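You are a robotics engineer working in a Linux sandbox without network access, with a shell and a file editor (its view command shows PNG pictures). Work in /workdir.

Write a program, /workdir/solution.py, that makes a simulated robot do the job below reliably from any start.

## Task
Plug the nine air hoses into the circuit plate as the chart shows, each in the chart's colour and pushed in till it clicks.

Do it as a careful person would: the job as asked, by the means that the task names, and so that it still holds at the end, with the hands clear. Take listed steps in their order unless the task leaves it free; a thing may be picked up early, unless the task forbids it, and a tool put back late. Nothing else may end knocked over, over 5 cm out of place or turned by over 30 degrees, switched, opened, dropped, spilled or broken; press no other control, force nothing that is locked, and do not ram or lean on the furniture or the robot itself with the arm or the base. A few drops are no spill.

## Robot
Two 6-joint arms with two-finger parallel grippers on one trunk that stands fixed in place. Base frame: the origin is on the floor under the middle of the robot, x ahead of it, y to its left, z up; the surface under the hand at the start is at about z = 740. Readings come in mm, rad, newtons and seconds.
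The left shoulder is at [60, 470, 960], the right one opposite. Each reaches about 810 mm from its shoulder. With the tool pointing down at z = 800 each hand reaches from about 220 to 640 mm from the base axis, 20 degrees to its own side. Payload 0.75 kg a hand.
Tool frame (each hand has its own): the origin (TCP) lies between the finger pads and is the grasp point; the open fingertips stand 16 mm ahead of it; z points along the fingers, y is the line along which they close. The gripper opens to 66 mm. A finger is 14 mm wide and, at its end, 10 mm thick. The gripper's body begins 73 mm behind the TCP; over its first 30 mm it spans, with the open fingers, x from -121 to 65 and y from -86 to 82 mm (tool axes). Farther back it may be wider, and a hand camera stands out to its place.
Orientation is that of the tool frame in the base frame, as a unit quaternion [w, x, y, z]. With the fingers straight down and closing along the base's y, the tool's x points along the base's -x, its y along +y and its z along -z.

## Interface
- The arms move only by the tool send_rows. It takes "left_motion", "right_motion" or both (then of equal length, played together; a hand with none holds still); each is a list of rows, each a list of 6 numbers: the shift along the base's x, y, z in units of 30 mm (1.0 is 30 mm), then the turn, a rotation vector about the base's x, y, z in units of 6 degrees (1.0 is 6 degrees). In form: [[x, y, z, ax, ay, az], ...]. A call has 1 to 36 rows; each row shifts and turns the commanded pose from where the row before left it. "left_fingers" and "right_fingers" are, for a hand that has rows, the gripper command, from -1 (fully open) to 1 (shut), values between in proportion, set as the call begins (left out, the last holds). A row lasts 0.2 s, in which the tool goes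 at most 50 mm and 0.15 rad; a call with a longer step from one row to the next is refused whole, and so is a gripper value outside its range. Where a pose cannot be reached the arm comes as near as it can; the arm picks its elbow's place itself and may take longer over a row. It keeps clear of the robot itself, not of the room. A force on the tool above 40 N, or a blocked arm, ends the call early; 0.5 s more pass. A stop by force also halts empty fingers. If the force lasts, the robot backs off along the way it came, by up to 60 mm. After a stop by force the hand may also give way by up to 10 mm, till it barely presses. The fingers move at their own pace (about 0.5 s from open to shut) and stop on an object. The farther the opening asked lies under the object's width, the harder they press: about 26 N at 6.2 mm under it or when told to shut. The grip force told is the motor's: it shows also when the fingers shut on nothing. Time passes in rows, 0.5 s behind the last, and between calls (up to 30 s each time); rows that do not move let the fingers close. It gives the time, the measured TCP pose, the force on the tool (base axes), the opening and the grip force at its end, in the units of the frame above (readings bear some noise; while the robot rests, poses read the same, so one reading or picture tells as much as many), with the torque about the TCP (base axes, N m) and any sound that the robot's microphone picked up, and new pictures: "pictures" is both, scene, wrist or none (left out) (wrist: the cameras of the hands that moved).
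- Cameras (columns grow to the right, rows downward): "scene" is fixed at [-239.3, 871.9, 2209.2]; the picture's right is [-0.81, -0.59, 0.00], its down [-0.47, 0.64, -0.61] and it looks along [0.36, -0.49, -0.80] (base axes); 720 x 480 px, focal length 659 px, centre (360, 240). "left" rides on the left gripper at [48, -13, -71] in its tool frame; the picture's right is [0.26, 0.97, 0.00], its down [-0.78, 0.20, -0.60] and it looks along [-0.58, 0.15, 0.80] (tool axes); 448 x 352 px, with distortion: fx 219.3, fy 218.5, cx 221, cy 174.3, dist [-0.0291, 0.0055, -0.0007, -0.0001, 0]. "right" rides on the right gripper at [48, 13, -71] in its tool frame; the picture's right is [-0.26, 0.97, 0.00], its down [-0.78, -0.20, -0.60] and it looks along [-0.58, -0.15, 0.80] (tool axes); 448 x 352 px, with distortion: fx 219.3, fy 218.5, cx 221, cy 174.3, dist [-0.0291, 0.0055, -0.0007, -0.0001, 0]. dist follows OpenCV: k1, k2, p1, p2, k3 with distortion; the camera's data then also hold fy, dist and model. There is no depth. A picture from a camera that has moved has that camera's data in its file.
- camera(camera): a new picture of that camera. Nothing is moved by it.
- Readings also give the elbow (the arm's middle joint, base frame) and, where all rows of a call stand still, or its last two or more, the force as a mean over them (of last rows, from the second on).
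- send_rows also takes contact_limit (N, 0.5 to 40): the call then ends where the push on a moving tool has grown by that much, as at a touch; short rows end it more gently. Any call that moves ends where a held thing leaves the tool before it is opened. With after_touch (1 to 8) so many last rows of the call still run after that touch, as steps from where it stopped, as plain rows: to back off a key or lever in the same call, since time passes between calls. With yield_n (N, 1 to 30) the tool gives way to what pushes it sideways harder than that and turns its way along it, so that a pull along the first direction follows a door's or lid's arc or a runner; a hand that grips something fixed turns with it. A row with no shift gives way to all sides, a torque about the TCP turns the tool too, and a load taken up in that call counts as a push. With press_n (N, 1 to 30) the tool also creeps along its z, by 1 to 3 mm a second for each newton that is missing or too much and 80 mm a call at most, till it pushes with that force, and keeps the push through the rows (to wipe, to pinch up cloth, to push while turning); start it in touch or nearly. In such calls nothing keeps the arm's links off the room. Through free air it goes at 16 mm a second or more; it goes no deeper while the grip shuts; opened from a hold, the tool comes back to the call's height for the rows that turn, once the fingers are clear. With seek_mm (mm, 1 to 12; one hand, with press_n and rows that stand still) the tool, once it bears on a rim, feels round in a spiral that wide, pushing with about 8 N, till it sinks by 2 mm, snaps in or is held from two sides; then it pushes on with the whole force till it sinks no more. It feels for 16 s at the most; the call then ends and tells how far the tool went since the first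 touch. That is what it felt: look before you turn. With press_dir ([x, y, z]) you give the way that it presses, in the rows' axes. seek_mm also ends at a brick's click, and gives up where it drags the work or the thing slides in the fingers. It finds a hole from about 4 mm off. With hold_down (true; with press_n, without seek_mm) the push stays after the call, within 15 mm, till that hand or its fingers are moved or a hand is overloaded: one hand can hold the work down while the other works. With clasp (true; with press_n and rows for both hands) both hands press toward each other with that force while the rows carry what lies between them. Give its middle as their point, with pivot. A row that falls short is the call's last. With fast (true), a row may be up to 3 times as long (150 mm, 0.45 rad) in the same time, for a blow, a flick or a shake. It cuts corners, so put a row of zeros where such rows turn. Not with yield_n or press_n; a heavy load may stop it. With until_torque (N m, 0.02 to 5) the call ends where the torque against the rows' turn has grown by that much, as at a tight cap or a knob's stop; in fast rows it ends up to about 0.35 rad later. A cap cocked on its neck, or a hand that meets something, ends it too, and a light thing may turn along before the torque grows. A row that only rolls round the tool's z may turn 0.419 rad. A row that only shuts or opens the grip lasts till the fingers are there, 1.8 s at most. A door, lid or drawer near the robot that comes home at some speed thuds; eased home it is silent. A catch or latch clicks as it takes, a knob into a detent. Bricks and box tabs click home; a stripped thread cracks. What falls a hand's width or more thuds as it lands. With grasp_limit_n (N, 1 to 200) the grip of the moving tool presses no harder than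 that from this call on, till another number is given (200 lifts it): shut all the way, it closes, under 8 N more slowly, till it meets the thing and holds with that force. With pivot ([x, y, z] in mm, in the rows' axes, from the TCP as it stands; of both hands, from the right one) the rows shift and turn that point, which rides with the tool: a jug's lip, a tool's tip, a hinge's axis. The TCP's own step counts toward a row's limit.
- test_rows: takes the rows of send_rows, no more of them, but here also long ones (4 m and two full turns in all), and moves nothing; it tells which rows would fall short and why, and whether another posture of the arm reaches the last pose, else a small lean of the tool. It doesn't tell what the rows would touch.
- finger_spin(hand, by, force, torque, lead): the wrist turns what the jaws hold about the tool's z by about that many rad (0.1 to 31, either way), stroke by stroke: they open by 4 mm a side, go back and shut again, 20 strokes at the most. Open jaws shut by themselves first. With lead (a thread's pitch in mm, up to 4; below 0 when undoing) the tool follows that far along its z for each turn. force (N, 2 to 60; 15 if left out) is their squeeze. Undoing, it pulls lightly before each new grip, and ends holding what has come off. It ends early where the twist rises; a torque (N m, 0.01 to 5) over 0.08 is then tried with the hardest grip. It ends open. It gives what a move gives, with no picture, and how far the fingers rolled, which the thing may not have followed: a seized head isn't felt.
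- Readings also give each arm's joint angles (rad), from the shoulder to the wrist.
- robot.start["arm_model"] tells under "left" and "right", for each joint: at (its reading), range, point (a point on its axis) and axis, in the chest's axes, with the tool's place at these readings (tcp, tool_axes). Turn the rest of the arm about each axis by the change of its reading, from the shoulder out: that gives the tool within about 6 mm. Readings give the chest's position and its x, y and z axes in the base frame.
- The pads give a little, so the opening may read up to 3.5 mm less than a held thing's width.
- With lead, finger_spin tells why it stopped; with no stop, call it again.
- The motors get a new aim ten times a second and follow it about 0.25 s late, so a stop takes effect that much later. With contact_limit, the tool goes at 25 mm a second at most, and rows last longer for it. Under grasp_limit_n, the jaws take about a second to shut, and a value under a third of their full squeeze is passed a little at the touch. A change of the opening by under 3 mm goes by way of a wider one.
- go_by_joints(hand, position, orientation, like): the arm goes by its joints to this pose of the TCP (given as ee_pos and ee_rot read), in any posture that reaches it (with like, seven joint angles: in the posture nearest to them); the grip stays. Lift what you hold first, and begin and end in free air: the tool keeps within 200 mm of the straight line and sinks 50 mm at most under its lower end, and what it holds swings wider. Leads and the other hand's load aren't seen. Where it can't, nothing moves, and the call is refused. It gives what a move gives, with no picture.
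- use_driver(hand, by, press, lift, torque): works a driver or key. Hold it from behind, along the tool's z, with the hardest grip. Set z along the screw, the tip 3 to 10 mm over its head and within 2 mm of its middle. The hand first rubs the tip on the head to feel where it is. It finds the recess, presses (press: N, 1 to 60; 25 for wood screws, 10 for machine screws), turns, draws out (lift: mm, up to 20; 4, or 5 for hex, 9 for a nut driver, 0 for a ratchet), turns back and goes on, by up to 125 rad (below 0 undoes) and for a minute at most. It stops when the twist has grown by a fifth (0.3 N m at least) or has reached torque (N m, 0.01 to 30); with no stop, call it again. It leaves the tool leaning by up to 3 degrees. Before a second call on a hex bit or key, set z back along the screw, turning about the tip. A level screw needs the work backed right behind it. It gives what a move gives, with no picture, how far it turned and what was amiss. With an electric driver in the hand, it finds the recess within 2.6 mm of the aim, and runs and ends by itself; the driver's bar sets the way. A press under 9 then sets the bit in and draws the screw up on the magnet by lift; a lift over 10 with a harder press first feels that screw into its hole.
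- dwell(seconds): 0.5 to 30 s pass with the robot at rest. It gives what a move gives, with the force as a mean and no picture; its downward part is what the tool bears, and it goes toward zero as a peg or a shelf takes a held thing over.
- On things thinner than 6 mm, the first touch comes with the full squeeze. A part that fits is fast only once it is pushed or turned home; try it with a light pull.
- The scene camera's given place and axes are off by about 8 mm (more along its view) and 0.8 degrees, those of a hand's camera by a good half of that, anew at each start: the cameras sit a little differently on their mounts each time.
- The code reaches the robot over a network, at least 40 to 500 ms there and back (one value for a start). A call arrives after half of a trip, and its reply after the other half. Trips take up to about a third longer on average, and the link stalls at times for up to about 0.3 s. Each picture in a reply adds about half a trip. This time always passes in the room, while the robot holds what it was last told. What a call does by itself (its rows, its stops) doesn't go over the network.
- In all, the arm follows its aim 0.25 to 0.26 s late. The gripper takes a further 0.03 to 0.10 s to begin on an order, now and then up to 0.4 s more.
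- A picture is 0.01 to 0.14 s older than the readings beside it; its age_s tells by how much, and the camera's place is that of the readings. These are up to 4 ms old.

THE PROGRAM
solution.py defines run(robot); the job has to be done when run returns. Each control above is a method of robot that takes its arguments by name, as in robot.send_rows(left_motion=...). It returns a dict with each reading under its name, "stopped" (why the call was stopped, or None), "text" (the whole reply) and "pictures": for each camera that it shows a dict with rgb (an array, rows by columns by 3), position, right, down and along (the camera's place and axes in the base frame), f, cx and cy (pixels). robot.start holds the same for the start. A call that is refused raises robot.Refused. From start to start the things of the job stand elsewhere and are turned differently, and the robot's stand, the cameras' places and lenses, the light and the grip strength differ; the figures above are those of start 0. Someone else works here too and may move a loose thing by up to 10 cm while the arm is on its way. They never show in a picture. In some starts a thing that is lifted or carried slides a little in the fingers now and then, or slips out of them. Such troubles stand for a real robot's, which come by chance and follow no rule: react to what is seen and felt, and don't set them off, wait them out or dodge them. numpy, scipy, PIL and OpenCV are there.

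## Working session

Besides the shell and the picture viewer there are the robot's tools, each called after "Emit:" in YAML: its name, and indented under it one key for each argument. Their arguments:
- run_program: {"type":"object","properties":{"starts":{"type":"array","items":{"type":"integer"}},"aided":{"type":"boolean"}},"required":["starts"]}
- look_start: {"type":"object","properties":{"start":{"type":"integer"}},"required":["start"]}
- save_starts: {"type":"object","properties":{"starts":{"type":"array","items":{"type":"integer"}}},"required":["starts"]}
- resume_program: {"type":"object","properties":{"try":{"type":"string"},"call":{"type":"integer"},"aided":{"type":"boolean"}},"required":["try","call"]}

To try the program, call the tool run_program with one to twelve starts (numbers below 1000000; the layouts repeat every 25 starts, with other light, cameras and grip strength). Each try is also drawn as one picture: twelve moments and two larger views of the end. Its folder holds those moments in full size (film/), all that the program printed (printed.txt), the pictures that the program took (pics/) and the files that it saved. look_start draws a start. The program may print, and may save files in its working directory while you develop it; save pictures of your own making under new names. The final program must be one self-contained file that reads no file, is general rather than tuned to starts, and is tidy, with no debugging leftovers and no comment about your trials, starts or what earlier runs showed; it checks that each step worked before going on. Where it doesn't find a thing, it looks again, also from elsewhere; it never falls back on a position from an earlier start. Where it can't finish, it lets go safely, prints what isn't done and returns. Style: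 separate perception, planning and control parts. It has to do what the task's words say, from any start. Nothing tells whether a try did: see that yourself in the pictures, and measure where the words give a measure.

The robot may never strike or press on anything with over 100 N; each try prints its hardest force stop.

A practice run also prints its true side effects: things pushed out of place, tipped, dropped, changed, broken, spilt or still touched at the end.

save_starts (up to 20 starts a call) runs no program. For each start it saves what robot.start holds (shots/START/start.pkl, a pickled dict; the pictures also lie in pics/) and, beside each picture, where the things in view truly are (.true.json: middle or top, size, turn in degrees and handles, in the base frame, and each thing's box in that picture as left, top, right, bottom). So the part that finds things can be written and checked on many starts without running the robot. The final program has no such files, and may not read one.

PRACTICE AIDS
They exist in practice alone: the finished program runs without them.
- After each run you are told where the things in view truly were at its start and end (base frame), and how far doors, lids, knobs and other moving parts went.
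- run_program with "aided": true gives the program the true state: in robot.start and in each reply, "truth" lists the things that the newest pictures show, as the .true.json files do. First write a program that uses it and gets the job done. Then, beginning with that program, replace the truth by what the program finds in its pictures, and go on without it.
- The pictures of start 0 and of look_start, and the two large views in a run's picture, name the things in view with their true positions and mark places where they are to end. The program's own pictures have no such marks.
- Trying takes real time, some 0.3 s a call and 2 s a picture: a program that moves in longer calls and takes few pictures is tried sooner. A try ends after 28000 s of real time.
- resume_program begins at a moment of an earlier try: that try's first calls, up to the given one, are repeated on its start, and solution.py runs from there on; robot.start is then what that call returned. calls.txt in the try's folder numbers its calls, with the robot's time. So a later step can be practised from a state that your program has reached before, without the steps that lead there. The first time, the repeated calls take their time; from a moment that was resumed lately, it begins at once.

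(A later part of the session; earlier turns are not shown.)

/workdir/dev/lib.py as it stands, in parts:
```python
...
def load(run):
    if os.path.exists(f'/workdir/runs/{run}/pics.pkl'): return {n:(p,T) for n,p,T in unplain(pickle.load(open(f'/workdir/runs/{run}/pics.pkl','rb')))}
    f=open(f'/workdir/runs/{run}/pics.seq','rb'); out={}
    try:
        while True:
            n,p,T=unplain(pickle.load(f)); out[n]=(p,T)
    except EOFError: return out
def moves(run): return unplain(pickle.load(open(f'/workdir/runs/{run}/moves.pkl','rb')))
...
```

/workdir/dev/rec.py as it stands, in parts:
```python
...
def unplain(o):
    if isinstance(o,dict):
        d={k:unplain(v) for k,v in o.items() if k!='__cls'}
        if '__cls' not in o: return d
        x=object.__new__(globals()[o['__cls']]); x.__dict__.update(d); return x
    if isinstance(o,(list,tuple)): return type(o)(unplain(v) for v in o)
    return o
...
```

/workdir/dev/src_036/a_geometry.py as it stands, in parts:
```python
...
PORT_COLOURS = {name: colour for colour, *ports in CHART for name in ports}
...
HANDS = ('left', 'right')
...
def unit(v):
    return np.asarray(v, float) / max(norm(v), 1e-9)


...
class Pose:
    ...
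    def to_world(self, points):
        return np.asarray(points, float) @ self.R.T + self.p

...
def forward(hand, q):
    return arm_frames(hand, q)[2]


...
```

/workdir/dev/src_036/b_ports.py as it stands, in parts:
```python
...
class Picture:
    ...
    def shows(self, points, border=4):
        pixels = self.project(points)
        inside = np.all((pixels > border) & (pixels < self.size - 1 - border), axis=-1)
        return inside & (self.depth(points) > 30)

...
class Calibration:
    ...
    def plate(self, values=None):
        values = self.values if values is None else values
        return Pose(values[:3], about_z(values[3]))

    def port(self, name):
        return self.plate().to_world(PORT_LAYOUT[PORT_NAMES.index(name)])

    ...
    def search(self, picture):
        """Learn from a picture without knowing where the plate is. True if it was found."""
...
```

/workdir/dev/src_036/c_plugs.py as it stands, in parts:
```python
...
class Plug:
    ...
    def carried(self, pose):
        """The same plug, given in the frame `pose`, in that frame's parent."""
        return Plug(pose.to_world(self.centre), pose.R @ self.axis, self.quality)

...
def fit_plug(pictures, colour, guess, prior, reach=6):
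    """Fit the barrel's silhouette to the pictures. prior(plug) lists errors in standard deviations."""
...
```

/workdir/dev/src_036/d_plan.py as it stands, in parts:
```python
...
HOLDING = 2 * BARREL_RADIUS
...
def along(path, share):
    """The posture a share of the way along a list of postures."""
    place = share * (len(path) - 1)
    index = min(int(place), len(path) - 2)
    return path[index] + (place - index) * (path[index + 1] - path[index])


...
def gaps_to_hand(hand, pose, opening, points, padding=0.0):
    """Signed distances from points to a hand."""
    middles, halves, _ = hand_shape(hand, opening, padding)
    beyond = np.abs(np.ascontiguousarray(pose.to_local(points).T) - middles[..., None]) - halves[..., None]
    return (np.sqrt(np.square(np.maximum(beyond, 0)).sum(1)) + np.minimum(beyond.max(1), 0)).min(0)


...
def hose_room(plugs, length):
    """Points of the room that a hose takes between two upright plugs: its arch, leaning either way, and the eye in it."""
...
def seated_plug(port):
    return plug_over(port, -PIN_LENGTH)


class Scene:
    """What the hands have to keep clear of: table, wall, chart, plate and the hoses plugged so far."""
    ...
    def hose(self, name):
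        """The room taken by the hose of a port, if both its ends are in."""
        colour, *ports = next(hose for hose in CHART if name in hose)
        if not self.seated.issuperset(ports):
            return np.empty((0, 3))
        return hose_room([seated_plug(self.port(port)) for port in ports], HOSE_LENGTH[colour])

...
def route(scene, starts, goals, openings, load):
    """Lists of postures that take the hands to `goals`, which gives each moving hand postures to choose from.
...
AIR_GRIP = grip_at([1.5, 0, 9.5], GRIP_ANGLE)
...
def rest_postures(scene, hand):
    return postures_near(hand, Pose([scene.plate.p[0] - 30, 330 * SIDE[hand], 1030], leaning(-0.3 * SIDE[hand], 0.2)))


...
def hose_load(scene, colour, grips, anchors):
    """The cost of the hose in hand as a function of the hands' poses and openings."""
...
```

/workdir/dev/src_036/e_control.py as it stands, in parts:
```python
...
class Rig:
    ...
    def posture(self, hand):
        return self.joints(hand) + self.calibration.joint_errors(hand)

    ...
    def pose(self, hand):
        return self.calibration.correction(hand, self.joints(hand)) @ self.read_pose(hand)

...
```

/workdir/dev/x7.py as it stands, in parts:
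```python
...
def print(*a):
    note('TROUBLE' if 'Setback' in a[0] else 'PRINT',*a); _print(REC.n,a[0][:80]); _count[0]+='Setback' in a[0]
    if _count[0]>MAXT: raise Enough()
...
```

```bash
cd /workdir; cat > dev/t100.py <<'E'
exec(open('/workdir/dev/lib.py').read())
import re
allr=[]
for run in sys.argv[1:]:
    pics=load(run); L=open(f'runs/{run}/log.txt').read().split('\n'); n=0
    for l in L:
        m=re.match(r'(\d+) ',l)
        if m: n=int(m[1])
        if '>> review' in l: n0=n
        if 'CHECKPOINT' in l: cp=l.split()[2]
    d=unplain(pickle.load(open(f'runs/{run}/cp_{cp}.pkl','rb'))); sc=Scene(d['rig'].calibration.plate(),d['state']['seated'])
    ps=[pics[k][0] for k in pics if k>n0]; out={}
    for p in ps:
        for name in sc.seated:
            s=seated_plug(sc.port(name))
            if not p.shows([s.tip,s.tail],8).all(): continue
            pr=lambda pl: np.r_[(pl.centre-s.centre)/[0.7,0.7,6],(pl.axis-s.axis)/0.04]
            f=fit_plug([p],PORT_COLOURS[name],s,pr,4); v=unit(p.pose.p-s.centre)
            if f.quality>0.6: out.setdefault(name,[]).append(f'{f.centre[2]-s.centre[2]:.1f}/{np.degrees(np.arccos(v[2])):.0f}'); allr.append((f.centre[2]-s.centre[2],np.degrees(np.arccos(v[2])),f.quality))
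    print(run,len(ps),' '.join(k+':'+','.join(v) for k,v in out.items()))
a=np.array(allr)
for lo,hi in ((0,20),(20,30),(30,40),(40,50),(50,90)):
    b=a[(a[:,1]>=lo)&(a[:,1]<hi),0]; print(lo,hi,len(b),b.mean().round(2),b.std().round(2),np.percentile(b,[2,98]).round(1)) if len(b) else 0
E
export OMP_NUM_THREADS=1; time python3 dev/t100.py 037_start153 037_start151 037_start158 037_start161 034_start101 034_start103 034_start104 034_start105
```

```text
037_start153 3 B2:-1.6/47,-0.9/52,-1.7/60 B1:-0.6/52,0.2/46,-1.0/63 R2:-3.2/53,-1.6/31 C1:-0.7/51,-1.6/64 V14:-2.7/30,-0.9/52,-4.1/51 R1:-0.0/57,1.4/28,0.5/66 V12:-3.9/46,-4.0/35,-3.2/60 V2:-1.7/44,0.3/43,-1.7/59 A2:-2.0/41,-1.2/62 A1:-1.6/41,-2.4/58,-1.8/54 C2:-2.6/51,1.9/59 V4:-1.2/49 V1:1.0/43,2.0/55 S1:-2.4/37 S2:-5.1/42 P2:-1.8/53 P3:-1.2/56 P1:-0.2/48
037_start151 2 B2:-2.9/47,-1.9/60 B1:-1.8/51,-1.6/63 R2:-3.5/53,-2.6/64 V14:-3.6/29,-5.8/51 R1:-0.8/56,-0.6/66 V12:-3.2/45,-6.6/60 V2:-2.7/43,-2.7/58 A2:-2.0/41 V4:-1.0/37 A1:-0.6/40,-2.1/54 C2:-2.9/51,-1.2/61 S1:-2.9/36 S2:-3.5/41 P2:-2.2/52 P3:-1.8/56 P1:-1.5/48
037_start158 2 B1:-1.1/50,-0.8/27 R2:-5.0/42 S1:-0.2/45 C1:-0.1/61,-1.0/57 V14:-5.0/44,-4.0/42 R1:-0.2/45 V12:-3.9/36,3.2/18 P2:0.3/25,2.0/37 V4:-1.6/44,-1.2/36 P3:-2.9/20 A1:-1.4/54,-1.5/49 C2:-1.2/57 V1:-1.9/36,1.3/32 P1:0.9/31,0.3/43 B2:-0.5/37 V2:0.2/27 S2:-2.0/52 A2:-2.0/56
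037_start161 3 B2:-0.8/47,-0.1/43,-0.9/58 B1:-0.9/52,-0.7/41,-1.0/62 R1:0.2/57,0.5/66 V2:-0.8/44,-0.9/30,-1.1/57 A2:-0.4/41,-1.9/54,-2.3/46 A1:-0.3/40,-1.4/48,-1.5/51 C2:-0.9/52,-0.7/52,0.2/59 V1:0.8/37,0.2/24,1.7/54 S1:-0.2/43,0.3/33 C1:-0.5/58 V14:-4.2/36,-4.0/48 V12:-2.1/23,-4.9/59 V4:-0.6/34 R2:2.0/63 S2:-2.5/37
034_start101 2 B2:-2.2/47,-2.7/60 B1:-1.5/52,-1.5/63 R2:-3.5/53,-1.5/64 V14:-3.2/30,-4.4/51 V12:-4.3/46,-8.7/60 R1:-0.5/57,-0.2/66 V2:-2.1/43 A2:-1.5/41 V4:-1.6/38,-2.6/55 A1:-1.9/41,-1.9/54 C2:-2.1/51,-1.6/61 V1:0.3/36,-2.1/55 S1:-1.8/36 S2:-5.4/41 P2:-2.0/52 P1:-1.8/48
034_start103 3 B2:-1.6/47,-1.3/42,-2.1/57 R2:-3.0/53,-0.2/63 B1:-1.8/52,0.4/40,-1.6/61 C1:-0.8/51,-0.6/57 R1:-0.6/57,-0.3/65 V2:-0.8/43,1.5/29,-0.9/57 A2:-1.3/41,-0.6/53,0.4/45 A1:-0.1/40,-0.4/47,-1.4/50 V1:-1.0/36,1.1/24,-1.8/53 S1:-0.6/42,0.2/32 V14:-0.7/35,-4.3/47 V12:-0.2/22 V4:-0.6/34 S2:-1.7/35 C2:0.1/58
034_start104 4 B2:-1.9/47,-0.3/43,-1.2/48,-2.4/57 R2:-6.7/53,-1.0/34,-1.7/63 B1:-1.5/52,-1.9/41,-1.8/45,-1.7/61 R1:1.0/57,-1.8/37 V12:-2.5/46,0.3/23,-0.3/29,-2.7/59 A2:0.3/41,-0.5/54,0.2/45 P3:-1.6/39 A1:-0.1/40,-0.6/48,-1.4/50 V1:-0.3/35,0.9/25,1.2/32,0.6/53 S1:0.7/43,-0.6/31 C1:-0.8/58,-0.9/61 V14:-3.9/37,-6.2/42,-4.6/47 V2:-0.7/30,-1.8/57 V4:-1.5/35,1.2/41 P1:0.9/27,0.8/33 C2:0.0/55,-1.2/58 S2:-1.9/35
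034_start105 2 B2:-0.8/48,-1.1/43 B1:-1.6/53,-1.6/40 R2:-1.3/54 V12:-1.7/47,-2.1/22 R1:0.6/58 V2:-0.5/44,-1.4/30 A2:-0.1/42,-1.3/54 V4:0.1/39,-0.8/34 A1:-0.4/41,-2.2/48 C2:-1.1/52 V1:-0.9/37,-0.4/24 S1:-1.7/43 C1:-0.7/58 V14:-2.6/36 S2:-9.0/43 P1:0.7/26
0 20 2 0.13 3.06 [-2.8  3.1]
20 30 19 -0.23 1.3 [-3.1  1.4]
30 40 46 -1.09 1.46 [-4.   1.3]
40 50 76 -1.72 1.8 [-5.8  0.8]
50 90 105 -1.51 1.65 [-6.6  1.9]
real	0m20.415s
user	0m18.721s
sys	0m0.678s
```

```bash
cd /workdir; cat > dev/t101.py <<'E'
exec(open('/workdir/dev/lib.py').read())
run='037_start153'; d=unplain(pickle.load(open(f'runs/{run}/cp_425.pkl','rb'))); rig=d['rig']; st=d['state']
M=moves(run)
for n,h,c,o,k in M:
    if n<=439: rig.readings.update(o)
sc=Scene(rig.calibration.plate(),st['seated']|{'V1'},st['setbacks'])
grips={'left':st['grips']['left']}
load_=hose_load(sc,'blue',grips,['V1'])
paths=route(sc,{h:rig.posture(h) for h in HANDS},{'right':rest_postures(sc,'right')},{'left':HOLDING,'right':26},load_)
print(len(paths['right']), sc.port('V1'), rig.pose('left').p, rig.pose('left').R[:,2])
ends=[seated_plug(sc.port('V1')),AIR_GRIP.carried(rig.pose('left'))]; hose=hose_room(ends,250); print(hose[:11].round())
for s in np.linspace(0,.6,13):
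    T=forward('right',along(paths['right'],s)); print(round(s,2),T.p.round(),T.R[:,2].round(2),'tips',T.to_world([0,18,16]).round(),T.to_world([0,-18,16]).round(),gaps_to_hand('right',T,66,hose).min().round())
E
python3 dev/t101.py; python3 - <<'E'
import cv2
a=cv2.imread('/workdir/runs/037_start153/film/11_1212s.png'); print(a.shape)
E
```

```text
4 [362.42 -70.88 792.67] [416.55 -30.15 941.1 ] [-0.28 -0.76 -0.58]
[[ 363.  -70.  870.]
 [ 366.  -68.  897.]
 [ 371.  -65.  922.]
 [ 376.  -62.  944.]
 [ 382.  -58.  965.]
 [ 388.  -54.  982.]
 [ 395.  -49.  996.]
 [ 401.  -45. 1006.]
 [ 406.  -42. 1010.]
 [ 410.  -39. 1006.]
 [ 413.  -37.  993.]]
0.0 [304. -48. 846.] [ 0.79 -0.27 -0.55] tips [323. -35. 838.] [311. -69. 837.] 50.0
0.05 [304. -50. 855.] [ 0.79 -0.28 -0.55] tips [323. -37. 846.] [311. -71. 846.] 45.0
0.1 [305. -52. 864.] [ 0.78 -0.28 -0.56] tips [323. -39. 855.] [311. -73. 855.] 41.0
0.15 [305. -54. 873.] [ 0.77 -0.29 -0.56] tips [324. -41. 864.] [311. -75. 864.] 38.0
0.2 [305. -56. 882.] [ 0.77 -0.3  -0.57] tips [324. -44. 873.] [311. -77. 873.] 34.0
0.25 [305. -58. 891.] [ 0.76 -0.3  -0.57] tips [324. -46. 881.] [311. -80. 882.] 29.0
0.3 [305. -60. 900.] [ 0.76 -0.3  -0.58] tips [324. -48. 890.] [311. -82. 891.] 27.0
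0.35 [315. -77. 915.] [ 0.71 -0.33 -0.62] tips [333. -65. 903.] [320. -99. 907.] 15.0
0.4 [ 338. -120.  943.] [ 0.59 -0.37 -0.71] tips [ 353. -110.  928.] [ 342. -143.  935.] 19.0
0.45 [ 352. -164.  969.] [ 0.47 -0.37 -0.8 ] tips [ 364. -153.  952.] [ 355. -187.  962.] 37.0
0.5 [ 358. -206.  995.] [ 0.36 -0.33 -0.87] tips [ 366. -194.  975.] [ 361. -228.  986.] 73.0
0.55 [ 356. -244. 1018.] [ 0.28 -0.25 -0.93] tips [ 361. -231.  999.] [ 360. -266. 1008.] 115.0
0.6 [ 349. -278. 1041.] [ 0.22 -0.15 -0.96] tips [ 351. -263. 1023.] [ 353. -298. 1029.] 162.0
(400, 640, 3)
```

```bash
cd /workdir; cat > dev/t102.py <<'E'
import re,glob,sys,numpy as np
rows=[]
for f in sorted(sum((glob.glob(f'runs/{b}_*/log.txt') for b in sys.argv[1:]),[])):
    L=open(f).read().split('\n'); cur=None; hang=None; tilt={}; n=0
    for l in L:
        m=re.match(r'(\d+) ',l)
        if m: n=int(m[1])
        if '# hanging [' in l: hang=[float(x) for x in re.search(r'ax\[([^\]]*)\]',l)[1].split()]
        if '>> pick' in l: hang=None
        if '>> close' in l: closer=l.split()[-1]; tilt[closer]=(np.degrees(np.arccos(-hang[2])) if hang else -1); tilt[closer+'n']=n+2
        if '>> bring_' in l: hand=l.split()[3]
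        if '>> plug_in' in l: cur=dict(run=f[5:17],n=n,q=None,att=0,res='?',tilt=tilt.get(hand),hand=hand,cn=tilt.get(hand+'n')); rows.append(cur)
        if cur is None: continue
        if '# held' in l and cur['q'] is None: cur['q']=float(re.search(r' q([\d.]+)',l)[1]); cur['ang']=float(re.search(r'ang (\S+)',l)[1]); cur['n']=n
        if '# landing' in l: cur['att']+=1
        if 'JAMMED' in l: cur['jam']=1
        if 'SEATED' in l: cur['res']='ok'; cur['port']=l.split()[2]; cur=None
        elif 'TROUBLE' in l: cur['res']=l.split('Setback: ')[1][:25]; cur=None
rows=[r for r in rows if r['q'] is not None]
q=np.array([r['q'] for r in rows]); print(len(rows),np.percentile(q,[1,2,5,10,25,50]))
for lo,hi in ((0,.55),(.55,.6),(.6,.65),(.65,.7),(.7,.8),(.8,1.1)):
    b=[r for r in rows if lo<=r['q']<hi]; print(lo,len(b),'multi',sum(r['att']>1 for r in b),'jam',sum('jam' in r for r in b),'fail',sum(r['res']!='ok' and r['att']>0 for r in b))
for lo,hi in ((-2,0),(0,5),(5,10),(10,15),(15,20),(20,90)):
    b=[r for r in rows if lo<=r['tilt']<hi]; print('tilt',lo,len(b),'multi',sum(r['att']>1 for r in b),'jam',sum('jam' in r for r in b),'fail',sum(r['res']!='ok' and r['att']>0 for r in b))
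for r in rows:
    if r['res']!='ok' or 'jam' in r or r['att']>2 or r['q']<.55: print({k:(round(v,1) if k=='tilt' else v) for k,v in r.items()})
import pickle; pickle.dump(rows,open('/tmp/rows.pkl','wb'))
E
python3 dev/t102.py 030 031 034 037
```

```text
581 [0.496 0.532 0.56  0.62  0.69  0.79 ]
0 16 multi 6 jam 1 fail 2
0.55 29 multi 6 jam 0 fail 1
0.6 28 multi 6 jam 1 fail 0
0.65 75 multi 8 jam 1 fail 1
0.7 145 multi 15 jam 1 fail 0
0.8 288 multi 18 jam 2 fail 1
tilt -2 270 multi 26 jam 2 fail 2
tilt 0 243 multi 21 jam 1 fail 2
tilt 5 35 multi 5 jam 0 fail 0
tilt 10 8 multi 1 jam 1 fail 0
tilt 15 11 multi 2 jam 0 fail 0
tilt 20 14 multi 4 jam 2 fail 1
{'run': '030_start77/', 'n': 222, 'q': 0.56, 'att': 0, 'res': 'the plug has shifted in t', 'tilt': -1, 'hand': 'right', 'cn': 204, 'ang': 57.3}
{'run': '030_start77/', 'n': 246, 'q': 0.67, 'att': 4, 'res': 'ok', 'tilt': np.float64(19.9), 'hand': 'right', 'cn': 241, 'ang': 51.4, 'port': 'B1'}
{'run': '030_start77/', 'n': 536, 'q': 0.54, 'att': 1, 'res': 'ok', 'tilt': np.float64(0.0), 'hand': 'right', 'cn': 501, 'ang': 60.2, 'port': 'R1'}
{'run': '030_start83/', 'n': 80, 'q': 0.9, 'att': 0, 'res': 'the plug has shifted in t', 'tilt': -1, 'hand': 'right', 'cn': 34, 'ang': 65.7}
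{'run': '030_start83/', 'n': 170, 'q': 0.77, 'att': 0, 'res': 'the plug has shifted in t', 'tilt': np.float64(11.5), 'hand': 'right', 'cn': 164, 'ang': 55.2}
{'run': '030_start83/', 'n': 459, 'q': 0.48, 'att': 0, 'res': 'the plug has shifted in t', 'tilt': np.float64(11.5), 'hand': 'right', 'cn': 438, 'ang': 66.4}
{'run': '030_start83/', 'n': 465, 'q': 0.48, 'att': 0, 'res': 'the plug has shifted in t', 'tilt': np.float64(11.5), 'hand': 'right', 'cn': 438, 'ang': 30.7}
{'run': '030_start87/', 'n': 56, 'q': 0.44, 'att': 1, 'res': 'ok', 'tilt': np.float64(0.0), 'hand': 'left', 'cn': 51, 'ang': 54.7, 'port': 'C1'}
{'run': '030_start87/', 'n': 547, 'q': 0.52, 'att': 1, 'res': 'ok', 'tilt': -1, 'hand': 'left', 'cn': 501, 'ang': 48.8, 'port': 'P2'}
{'run': '030_start87/', 'n': 682, 'q': 0.54, 'att': 2, 'res': 'ok', 'tilt': -1, 'hand': 'left', 'cn': 666, 'ang': 47.0, 'port': 'P1'}
{'run': '031_start88/', 'n': 65, 'q': 0.77, 'att': 3, 'res': 'ok', 'tilt': -1, 'hand': 'right', 'cn': 35, 'ang': 58.0, 'port': 'A2'}
{'run': '031_start88/', 'n': 321, 'q': 0.73, 'att': 0, 'res': 'the plug has shifted in t', 'tilt': np.float64(8.1), 'hand': 'right', 'cn': 299, 'ang': 53.0}
{'run': '031_start90/', 'n': 217, 'q': 0.52, 'att': 1, 'res': 'ok', 'tilt': np.float64(0.0), 'hand': 'left', 'cn': 212, 'ang': 57.0, 'port': 'A1'}
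{'run': '031_start90/', 'n': 403, 'q': 0.54, 'att': 1, 'res': 'ok', 'tilt': -1, 'hand': 'left', 'cn': 371, 'ang': 54.2, 'port': 'P2'}
{'run': '031_start90/', 'n': 501, 'q': 0.56, 'att': 3, 'res': 'ok', 'tilt': -1, 'hand': 'left', 'cn': 481, 'ang': 55.4, 'port': 'P1'}
{'run': '031_start90/', 'n': 544, 'q': 0.42, 'att': 2, 'res': 'ok', 'tilt': np.float64(0.0), 'hand': 'left', 'cn': 538, 'ang': 54.2, 'port': 'S1'}
{'run': '031_start91/', 'n': 244, 'q': 0.65, 'att': 9, 'res': 'the plug does not click i', 'tilt': -1, 'hand': 'right', 'cn': 212, 'ang': 63.3}
{'run': '031_start91/', 'n': 625, 'q': 0.73, 'att': 3, 'res': 'ok', 'tilt': np.float64(0.0), 'hand': 'left', 'cn': 619, 'ang': 54.1, 'port': 'S1'}
{'run': '031_start94/', 'n': 362, 'q': 0.48, 'att': 1, 'res': 'ok', 'tilt': np.float64(0.0), 'hand': 'right', 'cn': 357, 'ang': 54.2, 'port': 'R1'}
{'run': '031_start95/', 'n': 360, 'q': 0.58, 'att': 0, 'res': 'the plug has shifted in t', 'tilt': np.float64(11.5), 'hand': 'right', 'cn': 354, 'ang': 66.6}
{'run': '031_start95/', 'n': 748, 'q': 0.9, 'att': 5, 'res': 'ok', 'tilt': -1, 'hand': 'left', 'cn': 714, 'ang': 55.7, 'port': 'S1'}
{'run': '031_start96/', 'n': 243, 'q': 0.79, 'att': 3, 'res': 'ok', 'tilt': -1, 'hand': 'right', 'cn': 208, 'ang': 57.6, 'port': 'V4'}
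{'run': '031_start96/', 'n': 503, 'q': 0.85, 'att': 3, 'res': 'ok', 'tilt': np.float64(8.1), 'hand': 'right', 'cn': 486, 'ang': 53.2, 'port': 'S2'}
{'run': '031_start97/', 'n': 349, 'q': 0.5, 'att': 1, 'res': 'ok', 'tilt': np.float64(8.1), 'hand': 'right', 'cn': 332, 'ang': 54.3, 'port': 'R1'}
{'run': '031_start97/', 'n': 409, 'q': 0.5, 'att': 2, 'res': 'ok', 'tilt': -1, 'hand': 'left', 'cn': 375, 'ang': 56.2, 'port': 'P2'}
{'run': '031_start97/', 'n': 492, 'q': 0.46, 'att': 9, 'res': 'the plug does not click i', 'tilt': np.float64(0.0), 'hand': 'right', 'cn': 455, 'ang': 56.9}
{'run': '031_start97/', 'n': 570, 'q': 0.58, 'att': 9, 'res': 'the plug does not click i', 'tilt': np.float64(0.0), 'hand': 'right', 'cn': 455, 'ang': 57.9}
{'run': '031_start99/', 'n': 109, 'q': 0.73, 'att': 0, 'res': 'the plug has shifted in t', 'tilt': -1, 'hand': 'right', 'cn': 88, 'ang': 55.1}
{'run': '031_start99/', 'n': 601, 'q': 0.75, 'att': 0, 'res': 'the plug has shifted in t', 'tilt': np.float64(14.1), 'hand': 'right', 'cn': 584, 'ang': 67.6}
{'run': '031_start99/', 'n': 640, 'q': 0.73, 'att': 3, 'res': 'ok', 'tilt': np.float64(8.1), 'hand': 'right', 'cn': 634, 'ang': 57.0, 'port': 'S2'}
{'run': '031_start99/', 'n': 694, 'q': 0.58, 'att': 4, 'res': 'ok', 'tilt': np.float64(0.0), 'hand': 'right', 'cn': 689, 'ang': 59.3, 'port': 'P1'}
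{'run': '034_start100', 'n': 285, 'q': 0.75, 'att': 0, 'res': 'the plug has shifted in t', 'tilt': np.float64(18.2), 'hand': 'right', 'cn': 267, 'ang': 65.7}
{'run': '034_start104', 'n': 69, 'q': 0.52, 'att': 1, 'res': 'ok', 'tilt': -1, 'hand': 'right', 'cn': 34, 'ang': 54.5, 'port': 'A2'}
{'run': '034_start104', 'n': 315, 'q': 0.62, 'att': 3, 'res': 'ok', 'tilt': np.float64(11.5), 'hand': 'right', 'cn': 310, 'ang': 51.3, 'jam': 1, 'port': 'R2'}
{'run': '034_start104', 'n': 374, 'q': 0.54, 'att': 2, 'res': 'ok', 'tilt': np.float64(21.6), 'hand': 'right', 'cn': 368, 'ang': 54.1, 'port': 'V12'}
{'run': '034_start106', 'n': 395, 'q': 0.67, 'att': 1, 'res': 'ok', 'tilt': -1, 'hand': 'left', 'cn': 365, 'ang': 54.0, 'jam': 1, 'port': 'P2'}
{'run': '034_start108', 'n': 65, 'q': 0.75, 'att': 3, 'res': 'ok', 'tilt': -1, 'hand': 'right', 'cn': 35, 'ang': 54.8, 'port': 'A2'}
{'run': '034_start108', 'n': 397, 'q': 0.71, 'att': 1, 'res': 'ok', 'tilt': np.float64(25.8), 'hand': 'right', 'cn': 391, 'ang': 50.9, 'jam': 1, 'port': 'R2'}
{'run': '034_start108', 'n': 499, 'q': 0.96, 'att': 3, 'res': 'the plug has shifted in t', 'tilt': -1, 'hand': 'left', 'cn': 481, 'ang': 51.1, 'jam': 1}
{'run': '034_start108', 'n': 572, 'q': 0.96, 'att': 0, 'res': 'the plug has shifted in t', 'tilt': np.float64(16.3), 'hand': 'left', 'cn': 567, 'ang': 54.1}
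{'run': '034_start108', 'n': 580, 'q': 0.96, 'att': 0, 'res': 'the plug has shifted in t', 'tilt': np.float64(16.3), 'hand': 'left', 'cn': 567, 'ang': 52.2}
{'run': '034_start108', 'n': 588, 'q': 0.9, 'att': 0, 'res': 'the plug has shifted in t', 'tilt': np.float64(16.3), 'hand': 'left', 'cn': 567, 'ang': 55.1}
{'run': '034_start109', 'n': 519, 'q': 0.73, 'att': 0, 'res': 'the plug has shifted in t', 'tilt': -1, 'hand': 'left', 'cn': 485, 'ang': 67.8}
{'run': '034_start118', 'n': 174, 'q': 0.9, 'att': 2, 'res': 'ok', 'tilt': np.float64(0.0), 'hand': 'left', 'cn': 155, 'ang': 55.6, 'jam': 1, 'port': 'V2'}
{'run': '037_start158', 'n': 268, 'q': 0.5, 'att': 3, 'res': 'the plug has shifted in t', 'tilt': np.float64(25.8), 'hand': 'right', 'cn': 263, 'ang': 54.2, 'jam': 1}
```

```bash
cd /workdir && ls && ls dev | head -150 && wc -l src/* && cat dev/final.sh && diff -rq src dev/src_036
```

```text
__pycache__
dev
pics
runs
shots
solution.py
src
start0
v
D.pkl
ba.py
ba0.pkl
ba1.pkl
ba14.pkl
ba2.pkl
ba20.pkl
ba8.pkl
base.py
body.pkl
cal0.pkl
cal1.pkl
cal14.pkl
cal2.pkl
cal20.pkl
cal8.pkl
d_plan_old.py
drop.py
e1.py
e2.py
e3.py
e4.py
e5.py
ed.py
err.py
err2.py
final.sh
fine.py
force.py
ins.pkl
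last_solution.py
layouts.pkl
lg.sh
lib.py
lifts.pkl
mk.sh
mont.py
names.py
order2_0.pkl
order2_2.pkl
order2_3.pkl
order_0_46.pkl
order_0_54.pkl
order_1_54.pkl
order_2_54.pkl
order_3_54.pkl
order_4_54.pkl
play.py
rec.py
solution_036.py
src_018
src_020
src_023
src_027
src_031
src_034
src_036
t1.py
t10.py
t100.py
t101.py
t102.py
t11.py
t12.py
t13.py
t14.py
t15.py
t16.py
t17.py
t18.py
t19.py
t2.py
t20.py
t21.py
t22.py
t23.py
t24.py
t25.py
t26.py
t27.py
t28.py
t29.py
t3.py
t30.py
t31.py
t32.py
t33.py
t34.py
t35.py
t36.py
t37.py
t4.py
t40.py
t41.py
t42.py
t43.py
t44.py
t45.py
t46.py
t47.py
t5.py
t50.py
t51.py
t52.py
t53.py
t54.py
t55.py
t56.py
t6.py
t60.py
t61.py
t62.py
t63.py
t64.py
t65.py
t66.py
t7.py
t70.py
t71.py
t72.py
t73.py
t74.py
t75.py
t8.py
t80.py
t81.py
t82.py
t83.py
t84.py
t9.py
t90.py
t91.py
t92.py
t93.py
t94.py
t95.py
t96.py
t97.py
t98.py
t99.py
tmp.py
v1.py
v2.py
v3.py
v4.py
x1.py
x10.py
x2.py
x3.py
x4.py
   237 src/a_geometry.py
   283 src/b_ports.py
   325 src/c_plugs.py
   697 src/d_plan.py
   246 src/e_control.py
   703 src/f_job.py
  2491 total
#!/bin/bash
cd /workdir; cat src/[a-f]_*.py | grep -v -E '^\s*note\(' > solution.py; python3 -m py_compile solution.py && grep -n -E 'note\(|\bP\(' solution.py; wc -l solution.py
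```

```bash
cd /workdir && dev/final.sh && cmp solution.py dev/solution_036.py && echo same; ls runs | tail -20; ls runs/036_start150; ls runs/036_start150/film
```

```text
2476 solution.py
same
035_start120
035_start121
035_start134
035_start137
036_start150
036_start151
036_start152
036_start153
036_start154
036_start155
036_start156
036_start157
036_start158
036_start159
036_start160
036_start161
037_start151
037_start153
037_start158
037_start161
calls.txt
film
film.png
pics
printed.txt
solution.py
00_0s.png
01_49s.png
02_95s.png
03_122s.png
04_182s.png
05_267s.png
06_379s.png
07_525s.png
08_723s.png
09_852s.png
10_1005s.png
11_1165s.png
```

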